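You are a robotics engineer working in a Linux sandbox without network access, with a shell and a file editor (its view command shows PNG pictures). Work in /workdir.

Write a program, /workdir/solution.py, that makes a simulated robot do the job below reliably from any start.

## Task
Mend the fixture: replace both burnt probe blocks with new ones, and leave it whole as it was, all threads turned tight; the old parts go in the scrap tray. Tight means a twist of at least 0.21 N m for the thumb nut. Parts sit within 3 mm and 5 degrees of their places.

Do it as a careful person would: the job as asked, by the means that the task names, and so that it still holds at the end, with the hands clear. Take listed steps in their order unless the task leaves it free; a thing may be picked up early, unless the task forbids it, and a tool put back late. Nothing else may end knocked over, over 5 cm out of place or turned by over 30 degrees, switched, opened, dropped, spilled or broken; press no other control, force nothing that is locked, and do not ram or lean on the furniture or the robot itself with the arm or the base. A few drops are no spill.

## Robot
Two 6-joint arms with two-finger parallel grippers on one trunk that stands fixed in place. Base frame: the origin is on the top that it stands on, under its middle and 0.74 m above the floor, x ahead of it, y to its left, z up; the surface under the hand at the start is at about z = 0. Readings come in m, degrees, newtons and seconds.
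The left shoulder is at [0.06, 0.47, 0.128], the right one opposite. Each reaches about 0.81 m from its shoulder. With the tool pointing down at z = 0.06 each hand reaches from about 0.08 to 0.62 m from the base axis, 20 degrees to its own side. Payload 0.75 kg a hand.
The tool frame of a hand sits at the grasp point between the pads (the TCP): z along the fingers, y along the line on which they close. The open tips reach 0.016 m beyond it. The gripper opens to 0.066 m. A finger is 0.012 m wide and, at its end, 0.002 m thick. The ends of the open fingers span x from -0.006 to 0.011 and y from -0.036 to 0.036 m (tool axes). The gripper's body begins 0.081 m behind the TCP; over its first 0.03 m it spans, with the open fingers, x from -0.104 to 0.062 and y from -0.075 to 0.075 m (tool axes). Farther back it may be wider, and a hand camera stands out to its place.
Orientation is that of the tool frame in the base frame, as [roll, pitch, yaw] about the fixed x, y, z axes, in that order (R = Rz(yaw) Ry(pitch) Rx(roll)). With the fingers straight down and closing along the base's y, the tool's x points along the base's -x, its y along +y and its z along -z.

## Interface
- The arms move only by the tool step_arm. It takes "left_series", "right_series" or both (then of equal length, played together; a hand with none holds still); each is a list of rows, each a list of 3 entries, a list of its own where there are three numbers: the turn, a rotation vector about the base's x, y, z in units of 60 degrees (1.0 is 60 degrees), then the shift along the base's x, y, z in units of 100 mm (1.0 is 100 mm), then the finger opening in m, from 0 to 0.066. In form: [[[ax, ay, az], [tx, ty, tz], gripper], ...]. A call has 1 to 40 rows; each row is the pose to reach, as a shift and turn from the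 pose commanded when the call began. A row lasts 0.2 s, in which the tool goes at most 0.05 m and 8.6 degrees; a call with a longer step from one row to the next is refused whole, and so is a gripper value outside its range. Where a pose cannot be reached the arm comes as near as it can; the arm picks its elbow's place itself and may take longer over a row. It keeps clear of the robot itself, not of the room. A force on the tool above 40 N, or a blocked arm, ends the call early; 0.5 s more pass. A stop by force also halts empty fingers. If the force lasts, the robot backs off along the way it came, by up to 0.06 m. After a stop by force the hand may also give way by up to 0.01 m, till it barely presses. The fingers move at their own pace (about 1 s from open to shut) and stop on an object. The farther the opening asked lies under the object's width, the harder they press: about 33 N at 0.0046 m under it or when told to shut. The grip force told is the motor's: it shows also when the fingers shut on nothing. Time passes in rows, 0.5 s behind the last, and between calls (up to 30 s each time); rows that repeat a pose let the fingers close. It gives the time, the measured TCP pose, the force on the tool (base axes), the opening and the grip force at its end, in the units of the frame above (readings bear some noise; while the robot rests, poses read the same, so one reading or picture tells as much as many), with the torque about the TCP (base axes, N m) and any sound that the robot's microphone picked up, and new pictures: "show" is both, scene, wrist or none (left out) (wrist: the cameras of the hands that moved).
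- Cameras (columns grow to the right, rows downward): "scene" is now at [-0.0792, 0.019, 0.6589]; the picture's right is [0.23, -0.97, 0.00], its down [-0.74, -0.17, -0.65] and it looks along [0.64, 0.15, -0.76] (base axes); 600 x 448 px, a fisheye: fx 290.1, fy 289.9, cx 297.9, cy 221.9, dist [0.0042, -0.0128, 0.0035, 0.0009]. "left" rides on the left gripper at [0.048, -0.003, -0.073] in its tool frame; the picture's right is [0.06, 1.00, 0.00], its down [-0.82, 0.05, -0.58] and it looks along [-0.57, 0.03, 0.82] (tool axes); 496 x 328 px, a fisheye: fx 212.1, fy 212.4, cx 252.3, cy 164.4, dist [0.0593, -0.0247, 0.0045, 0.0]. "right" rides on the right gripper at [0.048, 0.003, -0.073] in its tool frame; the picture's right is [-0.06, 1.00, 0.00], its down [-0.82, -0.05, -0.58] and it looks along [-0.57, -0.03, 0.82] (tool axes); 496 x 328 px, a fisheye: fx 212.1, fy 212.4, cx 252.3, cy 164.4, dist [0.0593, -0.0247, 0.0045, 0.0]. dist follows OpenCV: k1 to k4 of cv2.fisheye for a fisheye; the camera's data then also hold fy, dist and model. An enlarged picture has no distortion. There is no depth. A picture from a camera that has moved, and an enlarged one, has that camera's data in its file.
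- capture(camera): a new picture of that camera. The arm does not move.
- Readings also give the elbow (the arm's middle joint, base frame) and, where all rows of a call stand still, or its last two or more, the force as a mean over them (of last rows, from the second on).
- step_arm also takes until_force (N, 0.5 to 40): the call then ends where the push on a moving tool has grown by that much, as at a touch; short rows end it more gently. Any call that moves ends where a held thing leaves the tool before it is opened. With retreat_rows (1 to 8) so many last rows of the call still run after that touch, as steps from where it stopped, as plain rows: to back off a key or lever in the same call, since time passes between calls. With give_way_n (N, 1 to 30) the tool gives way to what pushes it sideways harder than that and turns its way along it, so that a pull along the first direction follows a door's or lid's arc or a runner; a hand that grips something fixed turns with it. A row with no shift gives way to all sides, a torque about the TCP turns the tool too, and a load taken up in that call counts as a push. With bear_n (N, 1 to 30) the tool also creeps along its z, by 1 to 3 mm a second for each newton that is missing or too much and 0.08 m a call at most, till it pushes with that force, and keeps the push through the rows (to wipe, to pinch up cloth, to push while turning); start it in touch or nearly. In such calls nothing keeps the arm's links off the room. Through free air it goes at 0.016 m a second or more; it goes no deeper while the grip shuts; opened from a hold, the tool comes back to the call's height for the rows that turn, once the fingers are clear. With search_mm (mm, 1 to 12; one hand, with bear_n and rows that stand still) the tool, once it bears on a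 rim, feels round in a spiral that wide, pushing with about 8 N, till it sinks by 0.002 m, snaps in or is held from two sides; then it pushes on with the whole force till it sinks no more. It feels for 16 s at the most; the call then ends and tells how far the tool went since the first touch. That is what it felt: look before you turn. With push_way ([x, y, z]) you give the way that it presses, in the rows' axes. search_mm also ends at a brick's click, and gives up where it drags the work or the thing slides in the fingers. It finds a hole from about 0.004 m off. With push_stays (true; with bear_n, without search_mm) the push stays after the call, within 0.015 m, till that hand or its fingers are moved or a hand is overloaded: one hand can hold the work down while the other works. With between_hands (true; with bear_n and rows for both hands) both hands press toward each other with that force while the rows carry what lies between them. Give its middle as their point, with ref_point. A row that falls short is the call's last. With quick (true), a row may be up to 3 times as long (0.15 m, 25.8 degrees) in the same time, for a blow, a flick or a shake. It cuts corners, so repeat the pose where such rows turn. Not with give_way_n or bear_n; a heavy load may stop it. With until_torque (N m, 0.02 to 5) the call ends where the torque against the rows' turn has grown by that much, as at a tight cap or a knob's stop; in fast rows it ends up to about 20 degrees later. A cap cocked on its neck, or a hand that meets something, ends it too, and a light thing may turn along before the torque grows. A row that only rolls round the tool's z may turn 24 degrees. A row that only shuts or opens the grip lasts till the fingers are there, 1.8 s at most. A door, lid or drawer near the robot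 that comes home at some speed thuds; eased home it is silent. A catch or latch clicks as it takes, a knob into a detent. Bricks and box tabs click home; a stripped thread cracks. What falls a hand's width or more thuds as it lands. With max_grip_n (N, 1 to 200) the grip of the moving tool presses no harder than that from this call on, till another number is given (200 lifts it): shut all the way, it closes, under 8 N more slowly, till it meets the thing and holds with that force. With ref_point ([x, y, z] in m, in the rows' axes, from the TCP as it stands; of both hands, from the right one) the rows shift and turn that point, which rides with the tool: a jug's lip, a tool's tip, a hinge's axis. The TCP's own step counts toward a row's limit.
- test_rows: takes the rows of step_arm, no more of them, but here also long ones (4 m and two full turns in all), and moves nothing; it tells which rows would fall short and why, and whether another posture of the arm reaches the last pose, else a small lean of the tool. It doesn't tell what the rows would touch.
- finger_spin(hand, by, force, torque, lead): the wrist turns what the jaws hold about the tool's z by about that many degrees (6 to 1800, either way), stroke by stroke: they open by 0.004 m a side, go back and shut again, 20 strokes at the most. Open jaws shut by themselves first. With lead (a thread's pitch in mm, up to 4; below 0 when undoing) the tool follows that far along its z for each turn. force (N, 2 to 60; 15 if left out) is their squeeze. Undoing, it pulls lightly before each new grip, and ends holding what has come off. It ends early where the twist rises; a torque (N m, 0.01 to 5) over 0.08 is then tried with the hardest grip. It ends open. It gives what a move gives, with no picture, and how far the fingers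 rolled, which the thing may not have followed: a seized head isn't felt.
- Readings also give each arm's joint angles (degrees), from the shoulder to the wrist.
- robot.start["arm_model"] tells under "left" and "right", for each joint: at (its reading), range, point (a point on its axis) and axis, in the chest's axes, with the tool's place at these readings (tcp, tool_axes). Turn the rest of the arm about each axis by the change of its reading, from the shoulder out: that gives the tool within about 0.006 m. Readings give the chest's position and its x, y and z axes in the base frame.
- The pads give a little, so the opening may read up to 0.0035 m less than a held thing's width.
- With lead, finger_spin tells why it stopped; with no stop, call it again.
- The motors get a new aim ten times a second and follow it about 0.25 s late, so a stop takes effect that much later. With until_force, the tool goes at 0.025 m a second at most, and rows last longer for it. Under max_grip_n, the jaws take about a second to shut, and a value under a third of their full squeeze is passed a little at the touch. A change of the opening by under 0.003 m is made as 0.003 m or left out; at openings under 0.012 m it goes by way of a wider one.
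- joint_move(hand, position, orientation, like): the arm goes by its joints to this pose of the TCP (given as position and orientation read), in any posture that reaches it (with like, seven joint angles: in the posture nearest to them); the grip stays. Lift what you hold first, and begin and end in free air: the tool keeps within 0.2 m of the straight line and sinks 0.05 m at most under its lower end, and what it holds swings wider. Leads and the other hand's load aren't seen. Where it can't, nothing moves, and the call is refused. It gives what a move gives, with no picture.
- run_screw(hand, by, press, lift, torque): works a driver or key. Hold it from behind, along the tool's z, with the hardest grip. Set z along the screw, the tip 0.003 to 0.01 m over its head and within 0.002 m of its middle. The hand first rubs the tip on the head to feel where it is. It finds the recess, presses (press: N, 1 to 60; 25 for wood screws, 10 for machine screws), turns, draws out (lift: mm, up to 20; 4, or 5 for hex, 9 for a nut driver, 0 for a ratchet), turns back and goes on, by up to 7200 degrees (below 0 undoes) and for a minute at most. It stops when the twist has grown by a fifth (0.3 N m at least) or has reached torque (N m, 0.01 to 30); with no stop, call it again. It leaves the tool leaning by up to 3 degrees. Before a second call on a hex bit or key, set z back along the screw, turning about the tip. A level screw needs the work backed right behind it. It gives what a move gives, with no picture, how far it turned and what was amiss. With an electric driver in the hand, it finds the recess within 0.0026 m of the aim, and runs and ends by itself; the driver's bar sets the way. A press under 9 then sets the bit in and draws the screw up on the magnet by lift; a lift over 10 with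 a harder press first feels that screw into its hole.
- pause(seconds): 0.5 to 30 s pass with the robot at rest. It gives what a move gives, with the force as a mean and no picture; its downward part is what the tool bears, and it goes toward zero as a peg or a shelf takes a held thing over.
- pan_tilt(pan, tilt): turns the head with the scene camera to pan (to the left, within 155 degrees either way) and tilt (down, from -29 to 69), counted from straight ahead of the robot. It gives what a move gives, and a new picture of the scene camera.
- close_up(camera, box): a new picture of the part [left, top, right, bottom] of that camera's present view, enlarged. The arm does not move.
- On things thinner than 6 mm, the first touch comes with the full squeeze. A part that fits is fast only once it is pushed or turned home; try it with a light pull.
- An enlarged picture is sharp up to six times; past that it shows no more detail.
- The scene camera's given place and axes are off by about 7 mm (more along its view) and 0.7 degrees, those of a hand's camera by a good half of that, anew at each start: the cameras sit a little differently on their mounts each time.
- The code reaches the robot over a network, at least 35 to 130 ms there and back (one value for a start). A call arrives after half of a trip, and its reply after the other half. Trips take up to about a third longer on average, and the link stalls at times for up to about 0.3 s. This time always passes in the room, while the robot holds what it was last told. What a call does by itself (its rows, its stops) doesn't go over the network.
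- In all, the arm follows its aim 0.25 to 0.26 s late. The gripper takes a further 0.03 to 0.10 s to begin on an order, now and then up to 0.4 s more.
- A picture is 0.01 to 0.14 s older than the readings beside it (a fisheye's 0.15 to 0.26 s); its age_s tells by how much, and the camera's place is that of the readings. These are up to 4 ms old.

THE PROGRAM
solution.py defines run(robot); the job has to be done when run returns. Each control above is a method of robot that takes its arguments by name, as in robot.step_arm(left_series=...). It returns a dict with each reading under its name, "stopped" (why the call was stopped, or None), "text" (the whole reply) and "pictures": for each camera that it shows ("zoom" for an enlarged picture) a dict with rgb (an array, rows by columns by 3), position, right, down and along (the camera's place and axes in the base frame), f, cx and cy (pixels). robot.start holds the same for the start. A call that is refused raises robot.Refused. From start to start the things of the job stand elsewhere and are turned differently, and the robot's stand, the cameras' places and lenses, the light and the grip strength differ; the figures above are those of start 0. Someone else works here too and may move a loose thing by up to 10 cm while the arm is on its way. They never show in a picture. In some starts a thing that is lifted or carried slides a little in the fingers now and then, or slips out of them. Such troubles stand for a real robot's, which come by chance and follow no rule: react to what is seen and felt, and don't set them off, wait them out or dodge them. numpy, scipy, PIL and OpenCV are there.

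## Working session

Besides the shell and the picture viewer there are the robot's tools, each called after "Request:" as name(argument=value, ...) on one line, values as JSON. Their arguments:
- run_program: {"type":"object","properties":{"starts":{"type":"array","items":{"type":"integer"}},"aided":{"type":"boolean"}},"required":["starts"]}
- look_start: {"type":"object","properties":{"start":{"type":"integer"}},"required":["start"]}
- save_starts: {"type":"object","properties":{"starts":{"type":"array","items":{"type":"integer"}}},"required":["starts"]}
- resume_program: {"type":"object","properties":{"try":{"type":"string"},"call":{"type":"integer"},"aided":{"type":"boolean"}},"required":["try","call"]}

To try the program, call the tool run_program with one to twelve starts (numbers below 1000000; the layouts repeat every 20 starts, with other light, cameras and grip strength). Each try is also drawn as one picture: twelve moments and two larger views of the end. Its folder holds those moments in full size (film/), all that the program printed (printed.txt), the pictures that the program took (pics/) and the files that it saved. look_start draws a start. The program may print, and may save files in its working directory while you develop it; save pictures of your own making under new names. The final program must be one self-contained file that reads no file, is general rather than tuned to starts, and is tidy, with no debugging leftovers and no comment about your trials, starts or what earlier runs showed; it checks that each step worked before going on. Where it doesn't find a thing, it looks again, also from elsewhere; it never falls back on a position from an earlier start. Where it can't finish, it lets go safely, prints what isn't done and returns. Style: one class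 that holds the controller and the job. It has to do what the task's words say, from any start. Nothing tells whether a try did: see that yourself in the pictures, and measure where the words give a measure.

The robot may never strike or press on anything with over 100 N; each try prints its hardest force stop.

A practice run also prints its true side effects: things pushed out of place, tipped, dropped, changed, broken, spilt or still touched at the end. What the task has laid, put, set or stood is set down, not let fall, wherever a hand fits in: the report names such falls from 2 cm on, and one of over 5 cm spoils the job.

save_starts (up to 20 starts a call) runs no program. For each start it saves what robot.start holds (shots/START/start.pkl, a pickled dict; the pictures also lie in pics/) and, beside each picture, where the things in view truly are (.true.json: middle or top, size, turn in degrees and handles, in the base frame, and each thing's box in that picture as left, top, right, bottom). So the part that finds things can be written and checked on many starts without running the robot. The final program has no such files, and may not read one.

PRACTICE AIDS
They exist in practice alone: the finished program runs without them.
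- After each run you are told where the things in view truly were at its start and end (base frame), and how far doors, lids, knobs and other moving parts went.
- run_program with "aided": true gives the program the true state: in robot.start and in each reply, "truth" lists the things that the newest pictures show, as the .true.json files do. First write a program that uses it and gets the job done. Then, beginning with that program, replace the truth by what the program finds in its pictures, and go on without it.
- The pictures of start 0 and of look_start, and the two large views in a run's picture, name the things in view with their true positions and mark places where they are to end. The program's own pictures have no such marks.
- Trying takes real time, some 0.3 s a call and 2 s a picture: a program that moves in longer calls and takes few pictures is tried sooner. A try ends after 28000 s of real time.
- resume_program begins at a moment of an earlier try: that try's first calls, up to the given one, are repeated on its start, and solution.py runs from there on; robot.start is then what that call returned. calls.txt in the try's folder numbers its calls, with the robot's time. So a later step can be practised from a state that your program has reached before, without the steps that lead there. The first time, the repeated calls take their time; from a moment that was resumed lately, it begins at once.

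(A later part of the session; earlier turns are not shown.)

```bash
cd /workdir; cat dev/build.py; cat dev/hooks.py; cat dev/full.py
```

```text
import sys
s=''.join(open('/workdir/dev/'+f).read() for f in ('a_geom.py','b_robot.py','c_job.py'))
if len(sys.argv)>1:
    s+=''.join('\n'+open('/workdir/dev/'+f).read() for f in ('hooks.py','drops.py',sys.argv[1]))
open('/workdir/solution.py','w').write(s)
compile(s,'solution.py','exec')


# ---- dev hooks
import pickle, time, os
np.set_printoptions(precision=2, suppress=True, linewidth=170)
LOG = []
def show(T):
    v = untwist(T) if np.ndim(T) == 2 else T
    return np.round(np.r_[v[:3] * 1000, np.degrees(v[3:])], 2)
_fit = fit
NCALL = [0, 0]
def fit(sights, prior, sigma, start=None, reach=12, step=0.003):
    F = _fit(sights, prior, sigma, start, reach, step)
    T, share = F[:2]
    import sys
    who = sys._getframe(1).f_code.co_name
    if who == '<genexpr>': return F
    NCALL[1] += 1
    print(f'   [{NCALL[0]}] fit#{NCALL[1]} {who} share {share:.2f} d', show(inv(prior) @ T), *([show(T)[:3].round(), f'lean {lean(T):.0f} merit {F.merit:.2f}'] if who == 'sight_loose' else []))
    os.makedirs('fits', exist_ok=True)
    for k, (view, solids) in enumerate(sights):
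        im = cv2.resize(view['rgb'], None, fx=1.5, fy=1.5, interpolation=cv2.INTER_CUBIC)
        P, uv, n, hues, o, _ = visible_edges(view, solids, T, step)
        if len(P):
            d, sc = seek_edges(view, uv, n, o, hues, 2.5)
            for p, dd, s in zip(uv, d, sc):
                col = (0, 255, 0) if abs(dd) < .6 and s > .08 else (255, 255, 0) if abs(dd) < 1.3 and s > .08 else (255, 0, 0)
                cv2.circle(im, tuple(int(v) for v in np.round(((p + .5) * 1.5 - .5) * 16)), 16, col, -1, cv2.LINE_AA, 4)
        cv2.imwrite(f'fits/{NCALL[1]:03d}_{k}.jpg', im[..., ::-1])
    pickle.dump((sights, prior, sigma, start, reach, step), open(f'fits/{NCALL[1]:03d}.pkl', 'wb'))
    return F
_call = FixtureRepair.call
def call(self, control, **k):
    r = _call(self, control, **k)
    NCALL[0] += 1
    self.ncall = NCALL[0]
    LOG.append((control, k, {a: b for a, b in r.items() if a != 'pictures'}))
    if r.get('stopped'): print(f'   [{NCALL[0]}] STOPPED', control, r['stopped'][:90])
    std = ('left_', 'right_', 'chest', 'head pan', 'time_s', 'left joints', 'right joints')
    extra = [l for l in r['text'].split('\n') if not l.startswith(std) and 'times; it has' not in l and not l.startswith(('stops so far', 'stopped in row'))]
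    if extra and control not in ('capture', 'test_rows'): print(f'   [{NCALL[0]}] {control}:', ' | '.join(extra)[:400])
    return r
FixtureRepair.call = call
_shake = FixtureRepair.shake
def _wrap_settle(f):
    def g(self, hand, target, *a, **k):
        n0 = NCALL[0]
        f(self, hand, target, *a, **k); ok = True
        print(f'   [{NCALL[0]}] t={self.state["time_s"]} settle {hand} n={NCALL[0]-n0} ok={ok} miss', show(gap(self.tool(hand), target)))
        return ok
    return g
FixtureRepair.settle = _wrap_settle(FixtureRepair.settle)
def dump(job):
    pickle.dump(LOG, open('log.pkl', 'wb'))
    pickle.dump({k: v for k, v in job.__dict__.items() if k != 'robot'}, open('job.pkl', 'wb'))
def restore(robot, path, base=None):
    job = FixtureRepair.__new__(FixtureRepair)
    job.__dict__.update(pickle.load(open('/workdir/runs/' + path, 'rb')))
    job.robot = robot
    NCALL[0] = getattr(job, 'ncall', 0) if base is None else base
    for p in job.parts:
        hue = p['solids'][0]['hue']; p.update(KINDS[p['kind']])
        if not hue: p['solids'] = unseen(p['solids'])
    if not hasattr(job, 'random'):
        job.random = np.random.default_rng(0); job.to_do = ['x'] * 5
        job.block_tray = dict(BLOCK_TRAY, pose=job.block_tray, seen=True)
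        for a in job.hands.values(): a['doubt'] = np.inf
    if not hasattr(job, 'headroom'):
        tall = np.pad(job.tall, ((50, 0), (0, 0)), constant_values=1); job.mat = np.pad(job.mat, ((50, 0), (0, 0)))
        job.headroom = cv2.distanceTransform(1 - tall, cv2.DIST_L2, 5) * CELL
    job.scrap_tray['solids'] = SCRAP_TRAY['solids']
    job.state = dict(robot.start) if 'left_position' in robot.start else job.state
    return job

def tell(j,h,tag=''):
    r=j.state
    print(f'  [{NCALL[0]}]',tag,'t',r['time_s'],'q',r[h+'_joint angles'],'w',j.width(h),'F',r[h+'_finger_force'],r[h+'_wrist_force'],r[h+'_wrist_torque'],'lag',show(gap(j.reading(h),j.hands[h]['rest'])))

def checkpoint(j, tag=''):
    os.makedirs('ck', exist_ok=True)
    pickle.dump({k: v for k, v in j.__dict__.items() if k != 'robot'}, open(f'ck/{NCALL[0]}.pkl', 'wb'))
    print(f'== [{NCALL[0]}] t={j.state["time_s"]} {tag}')
def _ck(name):
    f = getattr(FixtureRepair, name, None)
    if f is None: return
    def g(self, *a, **k):
        r = f(self, *a, **k)
        checkpoint(self, f'{name} {[x["kind"] if isinstance(x, dict) else x for x in a if isinstance(x, (str, dict))]} -> {r if isinstance(r, (bool, str)) else ""}')
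        return r
    setattr(FixtureRepair, name, g)
for _n in ('unscrew', 'set_down', 'take_off', 'get_ready', 'pick_up', 'put_on', 'straddle', 'set_aside', 'scrap', 'put_back', 'screw_down', 'look_for', 'free_hands', 'find_burnt', 'drag'): _ck(_n)
def _after(name, say):
    f = getattr(FixtureRepair, name)
    def g(self, *a, **k):
        r = f(self, *a, **k)
        print(f'   [{NCALL[0]}] {name}', say(self, r, *a))
        return r
    setattr(FixtureRepair, name, g)
def _inhand(j, h):
    a = j.hands[h]
    g = inv(a['grasp']) @ (TIPS if a['part']['kind'] != 'nut' else shift(z=TIP))
    return f"tips in part {show(g)[:3]} pitch {pitch(g):.1f} heading {heading(g):.1f}"
_after('sight_held', lambda j, r, h, v: _inhand(j, h))
_after('sight_seated', lambda j, r, v, p: f"{p['kind']} {r} raised {p['raised'] * 1000:.1f}")
_after('free_spot', lambda j, r, *a: show(r)[:2])
_after('choose_grasp', lambda j, r, h, p, g: r and f'{show(r[0])[:3]} pitch {pitch(r[0]):.0f} heading {heading(r[0]):.0f} roll {np.degrees(np.arcsin(r[0][2, 1])):.0f} need {pitch(inv(p["pose"]) @ r[0]):.0f} {r[1:]}')
_after('search_view', lambda j, r, v, p, n: f"{p['kind']} {r} {show(p['pose'])[:3]} lean {lean(p['pose']):.0f} heading {heading(p['pose']):.0f}")
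_after('lower', lambda j, r, h, t: f'{r * 1000:.1f} lag {j.lag(h) * 1000:.1f}')
_after('feel', lambda j, r, h, *a: f'z {j.tool(h)[2, 3] * 1000:.1f} lag {j.lag(h) * 1000:.1f}')
_after('insert', lambda j, r, h, t: f'{show(gap(j.tool(h), t))} lag {j.lag(h) * 1000:.1f}')
_after('find_fixture', lambda j, r: f'{show(j.fixture)} head {show(j.head)}')
_after('find_trays', lambda j, r: f"{show(j.block_tray['pose'])} {show(j.scrap_tray['pose'])}")
_after('calibrate_arm', lambda j, r, h: f"{h} {np.degrees(j.hands[h]['errors'][:6])} {j.hands[h]['errors'][6:] * 1000}")
_after('roll_back', lambda j, r, h, n, a: f"raised {n['raised'] * 1000:.1f} off {show(gap(j.tool(h), j.grasp_pose(h, n, j.where(n))))[:3]} lean {lean(j.tool(h)):.1f}")

_search = FixtureRepair.search_view
def search_view(self, view, part, near):
    os.makedirs('views', exist_ok=True)
    pickle.dump((view, dict(part), near, {k: v for k, v in self.__dict__.items() if k not in ('robot', 'state', 'lens', 'mat', 'tall', 'headroom')}), open(f'views/{NCALL[0]}_{part["kind"][:5]}.pkl', 'wb'))
    return _search(self, view, part, near)
FixtureRepair.search_view = search_view
def run(robot):
    import contextlib
    j=FixtureRepair(robot)
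    class Tee:
        def __init__(s): s.f=open('log.txt','w'); s.keep=[]
        def write(s,t): s.f.write(t); s.f.flush(); s.keep.append(t)
        def flush(s): pass
    tee=Tee()
    try:
        with contextlib.redirect_stdout(tee): j.run()
    finally:
        dump(j)
        print('\n'.join(l[:110] for l in ''.join(tee.keep).split('\n') if l.startswith(('Trouble','Giving','The fixture')))[-700:])
```

```bash
cd /workdir; sed -n 1,340p dev/c_job.py
```

```text
    def survey(self, gaze=GAZES[0]):
        """With both hands out of the way, map the bare mat, the trays, and how far off tall things are."""
        for hand in SIDE:
            self.park(hand)
        view = self.scene_view(gaze)
        self.mat = cv2.medianBlur((hue_map(plan_view(view, 0), "green") > 0.4).astype(np.uint8), 5)
        if self.headroom is None:  # what is tall hides the mat right up to the map's border
            labels = cv2.connectedComponents(1 - np.pad(self.mat, 1))[1]
            self.headroom = cv2.distanceTransform(np.uint8(labels != labels[0, 0]), cv2.DIST_L2, 5)[1:-1, 1:-1] * CELL
        for tray in (self.scrap_tray, self.block_tray):
            sides = np.array(tray["size"][:2])
            for T in patches(view, tray["hue"], 0.8 * tray["size"][2], sides - 0.015, sides + 0.035):
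                if distance(T, self.fixture) > 0.1:
                    tray["pose"] = T
        return view

    def find_trays(self):
        for gaze in GAZES:
            self.survey(gaze)
            if self.block_tray["pose"] is not None and self.scrap_tray["pose"] is not None:
                return
        raise Trouble("a tray isn't in sight")

    def loose_parts(self, but):
        return [part for part in self.parts if part["seen"] and part is not but]

    def free_spot(self, part, hands):
        """A pose on the bare mat, near the fixture, where these hands can handle the part."""
        taken = 1 - self.mat
        mark(taken, self.fixture, rect(0.13, 0.25))
        for other in self.loose_parts(part):
            mark(taken, level(other["pose"]), rect(other["size"][0] + 0.01, other["size"][1] + 0.01))
        half = max(part["size"][1] / 2 - 0.023, 0)
        room = cv2.distanceTransform(1 - taken, cv2.DIST_L2, 5) * CELL
        room = cv2.erode(room, np.ones((1, 2 * int(half / CELL) + 1), np.uint8))
        radii = [norm(MAP - self.hands[hand]["points"][0, :2], axis=2) for hand in hands]
        most, least = np.max(radii, 0), np.min(radii, 0)
        cost = (norm(MAP - self.fixture[:2, 3], axis=2) + 6 * np.maximum(0.06 - room, 0)
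                + 4 * np.maximum(0.14 - self.headroom, 0)
                + 3 * np.maximum(most - 0.5, 0) + 6 * np.maximum(0.29 - least, 0))
        if len(hands) == 1:  # the middle strip is kept for what goes from hand to hand
            cost += 0.15 * (abs(MAP[..., 1]) < 0.09 + half)
        cost[(room < 0.042) | (self.headroom < 0.1) | (most > REACH) | (least < 0.24)] = np.inf
        if np.isinf(cost.min()):
            raise Trouble(f"there is no room for the {part['kind']}")
        return shift(*MAP[np.unravel_index(cost.argmin(), cost.shape)])

    def sight_held(self, hand, view):
        """Measure how the held part sits in the fingers: it may have slid or swung."""
        arm = self.hands[hand]
        tips = self.tool(hand) @ TIPS
        sights = [(dict(view, screens=view["fingers"]), placed(arm["part"]["solids"], inv(TIPS) @ arm["grasp"]))]
        sigma = spread([2, 0.6, 3], [0.7, 4, 8 if arm["part"]["kind"] == "nut" else 2])
        found = fit(sights, tips, sigma, reach=8, step=0.002)
        if found.share < 0.85:
            guesses = tips @ twists(grid(span(0.012, 0.002), [0], span(0.009, 0.0015), [0],
                                         np.radians(span(24, 4)), [0]))
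            guesses = [*guesses[outline_scores(*sights[0], tips, guesses).argsort()[:-40:-5]],
                       tips @ shift(z=0.003), tips @ shift(z=0.006)]
            other = best(fit(sights, T, sigma, reach=8, step=0.002) for T in guesses)
            found = other if other.share > found.share + 0.03 else found
        if found.share >= 0.55:
            arm["grasp"] = TIPS @ inv(tips) @ found.pose @ inv(TIPS) @ arm["grasp"]
            view.update(self.from_hand(hand, view))

    def sight_seated(self, view, part):
        """Whether a part is at its place on the fixture; notes how far it stands above its seat."""
        seat, solids = self.seat(part), part["solids"]
        view = dict(view, screens=view["screens"] + placed(BASE[1:2] + self.stack(part), self.fixture))
        turns = np.radians(span(12, 6)) if part["kind"] == "nut" else [0]
        guesses = seat @ twists(grid([0], [0], np.arange(0, part["entry"] - part["seat"], 0.001), [0], [0], turns))
        guess = guesses[outline_scores(view, solids, seat, guesses, 1.5).argmax()]
        T, share = fit([(view, solids)], guess, spread([0.7, 0.7, 3], [2, 0.7, 3]), reach=8, step=0.002)[:2]
        if share < 0.55 or distance(T, seat) > 0.003:
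            return False
        part.update(fitted=True, raised=max(T[2, 3] - seat[2, 3], 0), seen=False)
        return True

    def sight_loose(self, view, part, guess, wide=False):
        """Fit a thing that lies much as guessed."""
        view = dict(view, screens=view["screens"] + placed(BASE[:1], self.fixture))
        for reach, step, turn, blur in ((0.018, 0.003, 8, 4.0), (0.003, 0.001, 3, 1.5))[not wide:]:
            steps = twists(grid(span(reach, step), span(reach, step), [0], [0], [0], np.radians(span(3 * turn, turn))))
            guesses = pose(guess[:3, 3]) @ steps @ pose(axes=guess[:3, :3])
            guess = guesses[outline_scores(view, part["solids"], guess, guesses, blur).argmax()]
        slack = 1.2 if lean(guess) < ASKEW else 5
        found = fit([(view, part["solids"])], guess, spread(4, [slack, slack, 8]), reach=8, step=0.002)
        return found._replace(pose=level(found.pose)) if lean(found.pose) < ASKEW else found

    def search_view(self, view, part, near):
        """Look for a loose thing as it last lay, then wherever its colour shows; notes its pose."""
        others = [self.where(p) for p in self.parts
                  if p is not part and p["kind"] == part["kind"] and (p["seen"] or p["fitted"])]

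        def wanted(T):
            return distance(T, near) < 0.17 and all(distance(T, other) > 0.018 for other in others)

        def fits():
            if part["seen"]:
                yield [self.sight_loose(view, part, part["pose"], True)]
            for upright, T in match_silhouettes(view, part, wanted):
                yield [self.sight_loose(view, part, level(upright)), self.sight_loose(view, part, T)]

        found = []
        for some in fits():
            found += [f for f in some if f.share > 0.66 and wanted(f.pose) and self.rests(part, f.pose)]
            if any(f.share > 0.8 and f.merit > 0.4 for f in found):
                break
        if found:
            T = max(found, key=lambda f: f.merit + 0.04 * (lean(f.pose) < ASKEW)).pose
            part.update(pose=T, seen=True, fitted=False)
        return bool(found)

    def rests(self, part, T):
        """Whether a thing at this pose would lie on something, and not in it."""
        points = apply(T, corners(part["solids"]))
        highest = 0.09 if distance(T, self.fixture) < 0.13 else 0.032
        sunk = clearance(points, placed(BASE[:1], self.fixture)) < -0.006
        return -0.012 < points[:, 2].min() < highest and lean(T) < 130 and not sunk

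    def look_at(self, hand, T, z=0.15):
        """A view from the hand of the surroundings of a place, taken clear of tall things."""
        radius = self.radius(hand, T)
        radius = np.clip(radius - 0.06, np.clip(radius, 0.22, 0.27), 0.52)
        outward = pose((*self.hands[hand]["points"][0, :2], z)) @ spin(self.bearing(hand, T))
        while radius > 0.27 and on_map(self.headroom, apply(outward, (radius, 0, 0))) < 0.1:
            radius -= 0.01
        self.use(hand)
        self.go(hand, outward @ shift(radius) @ DOWN)
        return self.hand_view(hand)

    def likely_spots(self, part):
        """Where to look for a part: where it was, then wherever the scene camera shows its colour."""
        last, size = self.where(part), np.sort(part["size"])
        if part["fitted"] or part["seen"]:
            yield last
        for gaze in GAZES[:3]:
            found = patches(self.survey(gaze), part["hue"], 0.01, size[[0, 2]] / 2, 1.4 * size[1:] + 0.03)
            found = [T for T in found if on_map(self.headroom, T[:2, 3]) > 0.01
                     and all(distance(T, other["pose"]) > 0.015 for other in self.loose_parts(part))]
            yield from sorted(found, key=lambda T: distance(T, last))[:3] + [last, self.fixture]

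    def look_for(self, part):
        """Find a part anew; no two looks are from quite the same place."""
        for spot in self.likely_spots(part):
            hand = self.nearer(spot)
            if self.radius(hand, spot) < REACH + 0.08:
                self.hands[hand]["opening"] = 0.066
                view = self.look_at(hand, shift(*self.random.normal(0, 0.01, 2)) @ spot,
                                    max(spot[2, 3] + 0.06, self.random.uniform(0.14, 0.18)))
                if distance(spot, self.fixture) < 0.15 and self.sight_fixture(hand, view):
                    if self.sight_seated(view, part):
                        return
                if self.search_view(view, part, spot):
                    return
        raise Trouble(f"the {part['kind']} isn't in sight")

    def find_burnt(self):
        """Tell the two burnt blocks from the good one by their dark tops."""
        blocks = [part for part in self.parts if part["kind"] == "block"]
        tops = grid([-0.0155, -0.0135, 0.0135, 0.0155], span(0.008, 0.004), [0.018])
        for hand, z in ((self.nearer(self.fixture), 0.15), ("left", 0.17), ("right", 0.17)):
            view = self.look_at(hand, self.fixture, z)
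            if self.sight_fixture(hand, view):
                spots = [project(view, apply(inv(view["camera"]) @ self.seat(block), tops)) for block in blocks]
                light = np.median(pixels(view["rgb"], np.array(spots)), axis=(1, 2))
                kinds = ["burnt block" if own < 0.65 * max(light) else "block" for own in light]
                if kinds.count("burnt block") == 2:
                    for block, kind in zip(blocks, kinds):
                        block.update(KINDS[kind], kind=kind)
                    return [block for block in blocks if block["kind"] == "burnt block"]
        raise Trouble("two burnt blocks can't be made out")

    # -- choosing grasps

    def add_part(self, kind, y, T=None):
        """Note a part that belongs at y on the fixture: one that is there, or a loose one near T."""
        self.parts.append(dict(KINDS[kind], kind=kind, place=shift(0, y, KINDS[kind]["seat"]),
                               fitted=T is None, raised=0.0, pose=T, seen=False))
        return self.parts[-1]

    def seat(self, part):
        return self.fixture @ part["place"]

    def where(self, part):
        return shift(z=part["raised"]) @ self.seat(part) if part["fitted"] else part["pose"]

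    def bearing(self, hand, T):
        return np.degrees(np.arctan2(*(T[:2, 3] - self.hands[hand]["points"][0, :2])[::-1]))

    def easy_heading(self, hand, part, T):
        return self.bearing(hand, T) if part["kind"] == "nut" else -90 * SIDE[hand]

    def grasp_pose(self, hand, part, T, goal=None):
        """The tool's pose for the plain grip on a part that stands at T; for far blocks it is swung outward."""
        far = max(self.radius(hand, T), self.radius(hand, T if goal is None else goal))
        angle = np.interp(far, [0.53, 0.61], [0, 17]) if "block" in part["kind"] else 0.0
        easy = self.easy_heading(hand, part, T)
        turn = easy + wrap(heading(T) + 90 - easy, part["period"])
        tips = pose(T[:3, 3] + [0, 0, part["hold"]]) @ spin(turn) @ DOWN @ swing(-angle)
        return tips @ (shift(z=-TIP) if part["kind"] == "nut" else inv(TIPS))

    def carry_pose(self, hand, T):
        """The tool's pose that brings the held part to T, or to T turned in a way that makes no odds."""
        part, back = self.hands[hand]["part"], inv(self.hands[hand]["grasp"])
        turn = wrap(self.easy_heading(hand, part, T) - heading(T @ back))
        return T @ spin(turn - wrap(turn, part["period"])) @ back

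    def landing_pose(self, hand, T):
        """The tool's pose that lands the held part at T, as nearly upright as the tool can be swung."""
        arm, G = self.hands[hand], self.carry_pose(hand, T)
        G = G @ swing(np.clip(pitch(G), -SWING, SWING) - pitch(G))
        middle = apply(G @ arm["grasp"], arm["part"]["solids"][0]["middle"])
        lowest = apply(G @ arm["grasp"], corners(arm["part"]["solids"]))[:, 2].min()
        return pose(T[:3, 3] - [middle[0], middle[1], lowest]) @ G

    def obstacles(self, part, loose=True):
        solids = placed(BASE + self.stack(part), self.fixture)
        for tray in (self.scrap_tray, self.block_tray):
            solids += placed(walls(*tray["size"]), tray["pose"])
        for other in self.loose_parts(part) if loose else []:
            solids += placed(other["solids"], other["pose"])
        return solids

    def odd_grasps(self, hand, part):
        """Grips on a part however it lies, as (cost, tool pose, opening); those that can right it cost least."""
        T = part["pose"]
        middle, easy = apply(T, part["solids"][0]["middle"]), self.bearing(hand, T)
        floor = min(apply(T, corners(part["solids"]))[:, 2].min(), TRAY_FLOOR)
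        for turn in range(0, 180, {"nut": 30, "block": 90, "burnt block": 90}.get(part["kind"], 180)):
            line = (T @ spin(turn))[:3, 0]
            if abs(line[2]) > 0.6:
                continue
            line = line * np.sign(line @ spin(easy)[:3, 1] + 1e-9)
            down = (line[2] * line - [0, 0, 1]) / np.sqrt(1 - line[2] ** 2)
            square = pose(middle, np.c_[np.cross(line, down), line, down])
            opening = min(part["size"][int(turn == 90)] + 0.014, 0.066)
            for angle, depth in grid(span(SWING, SWING / 4), [0.006, 0.0035, 0.001, -0.0015]):
                G = square @ swing(angle) @ shift(z=depth) @ inv(TIPS)
                need = abs(pitch(inv(T) @ G))
                if apply(G, hull_points(opening))[:, 2].min() > floor:
                    yield (1.5 * max(need - SWING, 0) + 0.3 * need + 0.2 * abs(angle) + 30 * abs(line[2])
                           - 2000 * depth, G, opening)

    def choose_grasp(self, hand, part, goal):
        """The tool's pose and opening for a loose part, and whether that is the plain grip; None without room."""
        solids = self.obstacles(part)
        G = self.grasp_pose(hand, part, part["pose"], goal)
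        if lean(part["pose"]) < ASKEW and finger_room(G, part["opening"], solids) > 0.001:
            return G, part["opening"], True
        ranked = []
        for cost, G, opening in self.odd_grasps(hand, part):
            spare = finger_room(G, opening, solids)
            if spare > (0.001 if "plate" in part["kind"] else -0.003):
                ranked.append((cost + 8000 * max(0.004 - spare, 0), G, opening))
        for _, G, opening in sorted(ranked, key=lambda entry: entry[0]):
            if all(self.solve(hand, P)[1] < 0.001 for P in (G, at_height(G @ shift(z=-0.035), TRAVEL))):
                return G, opening, False
        return None

    # -- handling

    def holds(self, hand, part):
        fits = any(-0.006 < self.width(hand) - size < 0.003 for size in part["size"][:2])
        return fits and self.state[hand + "_finger_force"] > 8

    def take_hold(self, hand, part, T):
        """Shut the fingers on the part at T; they bring it square and into their middle."""
        self.grip(hand, 0.0)
        if not self.holds(hand, part):
            raise Trouble(f"the fingers missed the {part['kind']}")
        grasp, middle = inv(self.tool(hand)) @ T, part["solids"][0]["middle"]
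        line = grasp[1, :3]
        k = abs(line[:2]).argmax()
        turn = np.cross(np.eye(3)[k] * np.sign(line[k]), line) / np.sinc(np.arccos(min(abs(line[k]), 1)) / np.pi)
        grasp = grasp @ twist(np.r_[middle, turn]) @ pose(-middle)
        grasp[1, 3] -= apply(grasp, middle)[1]
        self.hands[hand].update(part=part, grasp=grasp)
        part.update(fitted=False, pose=T, seen=False)

    def let_go(self, hand, part):
        """Ease off any push, open the fingers and lift them clear."""
        self.lift(hand, max(self.lag(hand), 0), 1)
        self.hands[hand]["part"] = None
        self.grip(hand, part["opening"])
        self.lift(hand, 0.035, 6)

    def lag(self, hand):
        """How far something keeps the tool above the place where it would hang."""
        return gap(self.reading(hand), self.hands[hand]["rest"])[2]

    def touch(self, hand):
        """The lag that tells a touch from friction; nearer its foot the arm is stiffer."""
        return 0.008 * self.radius(hand, self.reading(hand))

    def sink(self, hand, depth):
        self.shake(hand, np.r_[0, 0, -depth, 0, 0, 0], 0.002, 8)

    def lower(self, hand, target):
        """Go down in short steps till the tool meets something; gives how far it is above the target."""
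        for _ in range(10):
            left = gap(self.tool(hand), target)[2]
            if self.lag(hand) > self.touch(hand) or left < -0.012:
                break
            self.sink(hand, np.interp(left, [0, 0.003], [1.5, 2.2]) * self.touch(hand) - self.lag(hand))
        return gap(self.tool(hand), target)[2]

    def feel(self, hand, first, turn):
        """Press lightly and slide to and fro in four directions, till what is held drops into its place."""
        k = np.arange(1, 37)
        angle = np.radians(first + 45 * ((k - 1) // 8))
        slide = 0.003 * np.sin(k * np.pi / 4) * (k <= 32)
        path = np.zeros((36, 6))
        path[:, 0], path[:, 1] = slide * np.cos(angle), slide * np.sin(angle)
        path[:, 2] = self.lag(hand) - 1.3 * self.touch(hand)
        path[:, 5] = np.radians(turn) * np.sin(k * np.pi / 16) * (k <= 32)
        self.dither(hand, path, np.r_[np.full(28, 2.0), np.linspace(2, 0, 8)])

    def insert(self, hand, target):
        """Work the held part down to the target, feeling round where it catches."""
        for first, turn in ((0, 0), (22, 1.3), (45, -1.3)):
            if self.lower(hand, target) < 0.0025:
                return
            self.feel(hand, first, turn)
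        self.lower(hand, target)

    def set_down(self, hand, T):
        """Stand the held part at T; one that is held askew tips onto its foot as it is let go."""
        arm = self.hands[hand]
        part = arm["part"]
        self.go(hand, shift(z=0.045) @ self.landing_pose(hand, T))
        self.sight_held(hand, self.hand_view(hand))
        target = self.landing_pose(hand, T)
        self.settle(hand, shift(z=0.011) @ target, 0.003, 0.004, pace=0.008)
        if self.lower(hand, target) > 0.009:
            self.mat[mark(np.zeros_like(self.mat), T, rect(*part["size"][:2])) > 0] = 0
            raise Trouble(f"something is in the way of the {part['kind']}")
        part.update(pose=at_height(level(self.tool(hand) @ arm["grasp"]), T[2, 3]), seen=True)
        self.let_go(hand, part)
```

```bash
cd /workdir; sed -n 340,660p dev/c_job.py; cat dev/drops.py dev/x14.py dev/lib.py
```

```text
        self.let_go(hand, part)

    def way_out(self, hand, plate):
        """The shortest slide that frees a plate for the fingers; other parts are pushed only if they must be."""
        flat = at_height(level(plate["pose"]), 0)
        face = apply(flat, grid(span(0.027, 0.009), span(0.088, 0.008), [0.002]))
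        G = self.grasp_pose(hand, plate, flat)
        for solids in (self.obstacles(plate), self.obstacles(plate, loose=False)):
            gaps = [min(clearance(face, [solid]), 0.004) - 0.002 for solid in solids]
            for way in sorted(grid(span(0.12, 0.01), span(0.12, 0.01), [0]), key=norm)[5:]:
                if (0.22 < self.radius(hand, pose(way) @ G) < REACH and clearance(face + way, solids) > 0.005
                        and finger_room(pose(way) @ G, plate["opening"], solids) > 0.008):
                    swept = np.concatenate([face + k * way for k in np.arange(0.1, 1, 0.1)])
                    if all(clearance(swept, [solid]) >= least for solid, least in zip(solids, gaps)):
                        return way
        raise Trouble(f"the {plate['kind']} is hemmed in")

    def drag(self, hand, plate):
        """Hook the shut fingers into a plate's middle window and draw it into the open."""
        T, way = plate["pose"], self.way_out(hand, plate)
        hook = self.grasp_pose(hand, plate, pose(apply(T, (0, 0, 0.006)) - [0, 0, 0.006]) @ spin(heading(T)))
        self.hands[hand]["opening"] = 0.0
        self.go(hand, shift(z=0.04) @ hook)
        self.settle(hand, shift(z=0.018) @ hook, 0.002, 0.003, pace=0.008)
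        self.lower(hand, hook)
        self.shake(hand, np.r_[way[:2] * (1 + 0.007 / norm(way)), -max(T[2, 3], 0), 0, 0, 0])
        self.lift(hand, 0.045, 8)
        plate["pose"] = at_height(pose(way) @ level(T), 0)
        self.survey()

    def pick_up(self, hand, part, goal):
        """Lift a loose part that is to go to the goal; gives whether the grip is the plain one."""
        arm = self.hands[hand]
        for _ in range(3):
            arm["opening"] = 0.066
            T = part["pose"]
            self.go(hand, at_height(self.grasp_pose(hand, part, T, goal), 0.11 + 0.7 * T[2, 3]))
            if not self.search_view(self.hand_view(hand), part, T):
                raise Trouble(f"the {part['kind']} isn't where it was")
            choice = self.choose_grasp(hand, part, goal)
            if choice or "plate" not in part["kind"] or part["pose"][2, 3] > 0.03:
                break
            self.drag(hand, part)
        if not choice:
            raise Trouble(f"the fingers have no room at the {part['kind']}")
        G, arm["opening"], plain = choice
        self.go(hand, G @ shift(z=-0.035))
        self.settle(hand, G @ shift(z=-0.019), 0.002, 0.003, pace=0.008)
        T, share = self.sight_loose(self.hand_view(hand), part, part["pose"])[:2]
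        if share < 0.6:
            raise Trouble(f"the {part['kind']} isn't where it was")
        self.settle(hand, T @ inv(part["pose"]) @ G, 0.0012, 0.0012)
        if plain and "plate" in part["kind"]:  # the tips go right down to the mat
            self.sink(hand, 0.0025)
        self.take_hold(hand, part, T)
        self.lift(hand, 0.04, 8)
        return plain

    def reach_seat(self, hand, part, deeper=0.0):
        """Bring the open fingers round a part that is on the fixture."""
        G = self.grasp_pose(hand, part, self.where(part))
        self.hands[hand]["opening"] = part["opening"]
        self.go(hand, at_height(G, max(0.115, G[2, 3] + 0.03)))
        self.sight_fixture(hand, self.hand_view(hand))
        self.settle(hand, shift(z=part["size"][2] - part["hold"] + 0.006) @ G, 0.0015, 0.003, pace=0.008)
        if not self.sight_fixture(hand, self.hand_view(hand)):
            raise Trouble("the fixture can't be made out")
        self.settle(hand, shift(z=-deeper) @ G, 0.001, 0.0012)
        return G

    def take_off(self, hand, part):
        """Lift a plate or a block off the fixture."""
        self.reach_seat(hand, part, 0.0025 * ("plate" in part["kind"]))
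        self.take_hold(hand, part, self.where(part))
        self.lift(hand, part["entry"] + 0.017 - part["seat"], 16)

    def put_on(self, hand, part):
        """Lower the held part into its place; it is let go only when it has got there."""
        arm = self.hands[hand]
        home = at_height(self.seat(part), part["stop"])
        above = shift(z=part["entry"] + 0.006 - part["stop"])
        self.go(hand, at_height(self.carry_pose(hand, home), TRAVEL))
        self.sight_held(hand, self.hand_view(hand))
        for _ in range(3):
            if abs(pitch(self.carry_pose(hand, home))) > 24:
                raise Trouble(f"the {part['kind']} has swung in the fingers")
            self.settle(hand, shift(z=0.004) @ above @ self.carry_pose(hand, home), 0.002, 0.003, pace=0.006)
            view = self.hand_view(hand)
            self.sight_held(hand, view)
            if "plate" not in part["kind"]:  # a plate hides the base
                self.sight_fixture(hand, view)
            self.settle(hand, above @ self.carry_pose(hand, home), 0.0005, 0.0025)
            self.insert(hand, self.carry_pose(hand, home))
            self.sight_held(hand, self.hand_view(hand))
            if gap(self.tool(hand) @ arm["grasp"], home)[2] < 0.003:
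                part.update(fitted=True, raised=part["stop"] - part["seat"])
                return self.let_go(hand, part)
            self.lift(hand, self.way_to(hand, above @ self.carry_pose(hand, home))[2], 10)
        raise Trouble(f"the {part['kind']} doesn't go into its place")

    def check_seat(self, hand, part, height):
        """See that a part is at its place, no higher than this."""
        view = self.hand_view(hand)
        if not (self.sight_fixture(hand, view) and self.sight_seated(view, part)):
            raise Trouble(f"the {part['kind']} isn't seen at its place")
        if part["seat"] + part["raised"] > height + 0.003:
            raise Trouble(f"the {part['kind']} stands too high")

    # -- the nuts

    def straddle(self, hand, nut, angle):
        """Put the open fingers round a nut on its stud, with the wrist at the start of a stroke."""
        G = self.reach_seat(hand, nut)
        self.learn_sag(hand, angle)
        self.settle(hand, pose(G[:3, 3]) @ spin(heading(self.tool(hand))) @ DOWN, 0.0007, 0.0012)

    def roll_back(self, hand, nut, angle):
        """Open the fingers and turn them round the nut, keeping them at its height."""
        off = gap(self.grasp_pose(hand, nut, self.where(nut)), self.tool(hand))[2]
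        self.roll(hand, angle, nut["opening"], np.clip(off, -0.0015, 0.0015))

    def unscrew(self, hand, nut):
        """Turn a nut off its stud stroke by stroke; a light pull tells when it is free."""
        self.straddle(hand, nut, HIGH)
        for _ in range(14):
            self.roll_back(hand, nut, HIGH)
            self.roll(hand, LOW, 0.0, LEAD)
            if not self.holds(hand, nut):
                raise Trouble("the fingers missed the nut")
            nut["raised"] = min(nut["raised"] + LEAD, 0.008)
            if nut["raised"] > 0.007:
                before = self.tool(hand)
                self.shake(hand, np.r_[0, 0, 0.008, 0, 0, 0])
                lifted = gap(self.tool(hand), before)[2]
                if lifted > 0.0045:
                    self.take_hold(hand, nut, shift(z=lifted) @ self.where(nut))
                    self.rise(hand)
                    self.roll(hand, 0)
                    return
                self.lift(hand, -0.008, 1)
        raise Trouble("a nut doesn't come off")

    def tighten(self, hand, nut):
        """Turn a nut on in small steps till the wrist bears the full twist; gives whether it does."""
        self.roll_back(hand, nut, LOW)
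        self.grip(hand, 0.0)
        for _ in range(24):
            self.roll(hand, self.wrist(hand) + 3)
            if not self.holds(hand, nut):
                raise Trouble("the nut slipped out of the fingers")
            torques = [self.state[hand + "_wrist_torque"][2]]
            while len(torques) < 4 and np.mean(torques) > TWIST - 0.04:
                torques.append(self.call("pause", seconds=0.5)[hand + "_wrist_torque"][2])
            if np.mean(torques) > TWIST:
                return True
        return False

    # -- the steps of the job

    def fetch(self, part, goal=None):
        """Get a part into a hand that reaches the goal, by way of the mat if need be; gives that hand."""
        reach = REACH + 0.03 * ("block" in part["kind"])
        for _ in range(6):
            T = self.where(part)
            to = T if goal is None else goal
            if max(self.radius(self.nearer(P), P) for P in (T, to)) > reach:
                raise Trouble(f"the {part['kind']} or its goal is out of reach")
            hand = min(SIDE, key=lambda h: max(self.radius(h, T), self.radius(h, to)) + 0.002 * SIDE[h])
            if self.radius(hand, T) > reach or lean(T) > ASKEW:
                hand = self.nearer(T)
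            direct, plain = self.radius(hand, to) <= reach, True
            self.use(hand)
            if not part["fitted"]:
                plain = self.pick_up(hand, part, to if direct else T)
            elif part["kind"] == "nut":
                self.unscrew(hand, part)
            else:
                self.take_off(hand, part)
            if direct and (plain or goal is None or part["kind"] == "burnt block"):
                return hand
            self.set_down(hand, self.free_spot(part, [hand] if direct else SIDE))
        raise Trouble(f"the {part['kind']} can't be stood up")

    def set_aside(self, part):
        self.survey()
        hand = self.fetch(part)
        self.set_down(hand, self.free_spot(part, [hand]))

    def scrap(self, block):
        """Stand a burnt block in its half of the scrap tray."""
        tray = self.scrap_tray
        self.survey()
        if not self.scrapped(block):
            hand = self.fetch(block, tray["pose"])
            if not any(self.search_view(self.look_at(hand, tray["pose"], z), tray, tray["pose"]) for z in (0.15, 0.2)):
                raise Trouble("the scrap tray isn't where it was")
            spots = [level(tray["pose"] @ shift(0, y, TRAY_FLOOR)) for y in (-0.03, 0.03)]
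            others = [p["pose"] for p in self.loose_parts(block) if p["kind"] == block["kind"]] or [self.fixture]
            self.set_down(hand, max(spots, key=lambda T: min(distance(T, P) for P in others)))
        view = self.look_at(self.nearer(tray["pose"]), tray["pose"])
        if not (self.search_view(view, tray, tray["pose"]) and self.search_view(view, block, block["pose"])
                and self.scrapped(block)):
            raise Trouble("the burnt block isn't seen in the scrap tray")

    def scrapped(self, block):
        x, y, z = apply(inv(self.scrap_tray["pose"]) @ self.where(block), block["solids"][0]["middle"])
        return not block["fitted"] and abs(x) < 0.042 and abs(y) < 0.057 and z < 0.028

    def put_back(self, part):
        if not part["fitted"] or part["seat"] + part["raised"] > part["stop"] + 0.003:
            self.survey()
            hand = self.fetch(part, self.seat(part))
            self.put_on(hand, part)
            self.check_seat(hand, part, part["stop"])

    def screw_down(self, nut):
        """Put a nut on its stud, run it down till it meets the plate, and tighten it."""
        self.put_back(nut)
        hand = self.nearer(self.seat(nut))
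        self.use(hand)
        self.straddle(hand, nut, LOW)
        for stroke in range(11):
            self.roll_back(hand, nut, LOW)
            push = 0.003 * (stroke == 0)
            reply = self.roll(hand, HIGH, 0.0, -LEAD - push, 22 if nut["raised"] > 0.003 else 11, until_torque=0.12)
            nut["raised"] = max(nut["raised"] - LEAD, 0)
            if reply["stopped"] and self.tighten(hand, nut):
                self.let_go(hand, nut)
                self.roll(hand, 0)
                return self.check_seat(hand, nut, nut["seat"] - 0.001)
        raise Trouble("a nut doesn't take its thread")

    def free_hands(self):
        """Draw both hands back from the work, and stand what they still hold on the mat."""
        for hand, arm in self.hands.items():
            part = arm["part"]
            if part and not self.holds(hand, part):
                part["pose"] = at_height(level(self.tool(hand) @ arm["grasp"]), 0)
                arm["part"] = part = None
            if part:
                self.rise(hand)
                self.set_down(hand, self.free_spot(part, [hand]))
            else:
                if arm["opening"] == 0 and self.width(hand) > 0.004:
                    self.grip(hand, min(self.width(hand) + 0.014, 0.066))
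                self.rise(hand)
                self.grip(hand, 0.066)
            if abs(self.wrist(hand)) > 100:
                self.roll(hand, 0)

    def attempt(self, step, *parts, tries=8):
        """Do a step; after any trouble free the hands, find the step's parts anew and do it again."""
        for count in range(tries):
            try:
                if count:
                    self.free_hands()
                    for part in parts:
                        self.look_for(part)
                return step(*parts)
            except Trouble as trouble:
                print(f"Trouble: {trouble}.")
        raise Trouble(f"a step failed {tries} times")

    def get_ready(self):
        for hand in SIDE:
            self.calibrate_camera(hand)
        self.find_fixture()
        self.find_trays()
        for hand in SIDE:
            self.calibrate_arm(hand)

    def mend(self):
        """Do the job, and keep the list of what is still to do."""
        nuts = [self.add_part("nut", y) for y in STUDS]
        plates = [self.add_part(kind, 0) for kind in ("nest plate", "guide plate")]
        for y in POCKETS:
            block = self.add_part("block", y)
            block["solids"] = unseen(block["solids"])  # its colour isn't known yet
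        self.attempt(self.get_ready, tries=3)
        for part in nuts + plates:
            self.attempt(self.set_aside, part)
        self.to_do.pop(0)
        burnt = self.attempt(self.find_burnt, tries=3)
        for block in burnt:
            self.attempt(self.scrap, block)
        self.to_do.pop(0)
        for block in burnt[::-1]:
            new = self.add_part("block", block["place"][1, 3], at_height(self.block_tray["pose"], TRAY_FLOOR))
            self.attempt(self.put_back, new)
        self.to_do.pop(0)
        for plate in plates[::-1]:
            self.attempt(self.put_back, plate)
        self.to_do.pop(0)
        for nut in nuts:
            self.attempt(self.screw_down, nut)
        self.to_do.pop(0)

    def run(self):
        try:
            self.mend()
            print("The fixture is mended.")
        except Trouble as trouble:
            print(f"Giving up: {trouble}. Not done: {'; '.join(self.to_do)}.")
        for _ in range(3):
            try:
                self.free_hands()
                for hand in SIDE:
                    self.park(hand)
                return
            except Trouble as trouble:
                print(f"Trouble in clearing the hands: {trouble}.")


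def run(robot):
    FixtureRepair(robot).run()
def drops(robot, ck, hand, places):
    import contextlib, traceback
    j=restore(robot,ck); part=j.hands[hand]['part']; out=[]
    f=open('log.txt','w')
    try:
      with contextlib.redirect_stdout(f):
        for k,(x,y,z,turn,sw) in enumerate(places):
            G=j.carry_pose(hand,j.fixture@shift(x,y,z)@spin(turn))@swing(sw)
            j.go(hand,G)
            j.hands[hand]['part']=None; j.grip(hand,.066)
            part.update(pose=shift(*j.tool(hand)[:2,3]),seen=False,fitted=False)
            checkpoint(j,f'DROP {k}'); n0=NCALL[0]; t0=j.state['time_s']; got=[]
            def step(p):
                if not got: got.append(0); raise Trouble('dropped')
                out.append(f"   found {show(j.where(p))[:3]} lean {lean(j.where(p)):.0f} head {heading(j.where(p)):.0f}")
                j.survey(); return j.fetch(p, j.fixture)
            hand=j.attempt(step,part,tries=4)
            out.append(f'drop {k} [{n0}] recovered after {NCALL[0]-n0} calls {j.state["time_s"]-t0:.0f}s')
    except Exception: out.append(traceback.format_exc()[-500:])
    finally: f.close(); dump(j); print('\n'.join(out))
def run(robot):
    drops(robot,'024_start15/ck/322.pkl','right',[(-.015,-.01,.098,5,0),(.06,0,.06,0,0),(.0,-.07,.1,15,0),(.025,.0,.098,-10,0),(-.05,-.13,.1,-15,0)])
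import pickle,sys
exec(open('/workdir/dev/a_geom.py').read())
np.set_printoptions(precision=2, suppress=True, linewidth=170)
def show(T):
    v = untwist(T) if np.ndim(T) == 2 else T
    return np.round(np.r_[v[:3] * 1000, np.degrees(v[3:])], 2)
def load(run,k):
    import glob
    return pickle.load(open(glob.glob(f'/workdir/runs/{run:03d}_*/fits/{k:03d}.pkl')[0],'rb'))
def rectify(view,T,origin,u,v,ur,vr,px=0.0001,gridmm=2):
    U,V=np.meshgrid(np.arange(*ur,px),np.arange(*vr,px))
    P=np.array(origin)+U[...,None]*u+V[...,None]*v
    uv=project(view,apply(inv(view['camera'])@T,P)).astype(np.float32)
    im=cv2.remap(view['rgb'],uv[...,0],uv[...,1],cv2.INTER_CUBIC).copy()
    for a in np.arange(np.ceil(ur[0]*1000/gridmm)*gridmm,ur[1]*1000,gridmm):
        x=int((a/1000-ur[0])/px); cv2.line(im,(x,0),(x,14 if a%10==0 else 6),(255,0,0),1)
        if a%10==0: cv2.putText(im,'%d'%a,(x+2,24),0,.4,(255,0,0))
    for a in np.arange(np.ceil(vr[0]*1000/gridmm)*gridmm,vr[1]*1000,gridmm):
        y=int((a/1000-vr[0])/px); cv2.line(im,(0,y),(14 if a%10==0 else 6,y),(255,0,0),1)
        if a%10==0: cv2.putText(im,'%d'%a,(16,y+4),0,.4,(255,0,0))
    return im
def overlay(view,solids,T,step=.002,scale=1.5):
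    im=cv2.resize(view['rgb'],None,fx=scale,fy=scale,interpolation=cv2.INTER_CUBIC)
    P,uv,n,hues,o,_=visible_edges(view,solids,T,step)
    d,sc=seek_edges(view,uv,n,o,hues,2.5)
    for p,dd,s in zip(uv,d,sc):
        col=(0,255,0) if abs(dd)<.6 and s>.08 else (255,255,0) if abs(dd)<1.3 and s>.08 else (255,0,0)
        cv2.circle(im,tuple(int(v) for v in np.round(((p+.5)*scale-.5)*16)),16,col,-1,cv2.LINE_AA,4)
    return im
def save(ims,cols=3,name='/tmp/m.jpg'):
    h=max(i.shape[0] for i in ims); w=max(i.shape[1] for i in ims)
    M=np.zeros((h*((len(ims)+cols-1)//cols),w*min(cols,len(ims)),3),np.uint8)
    for k,i in enumerate(ims): M[k//cols*h:k//cols*h+i.shape[0],k%cols*w:k%cols*w+i.shape[1]]=i
    cv2.imwrite(name,M[...,::-1],[1,88])
```

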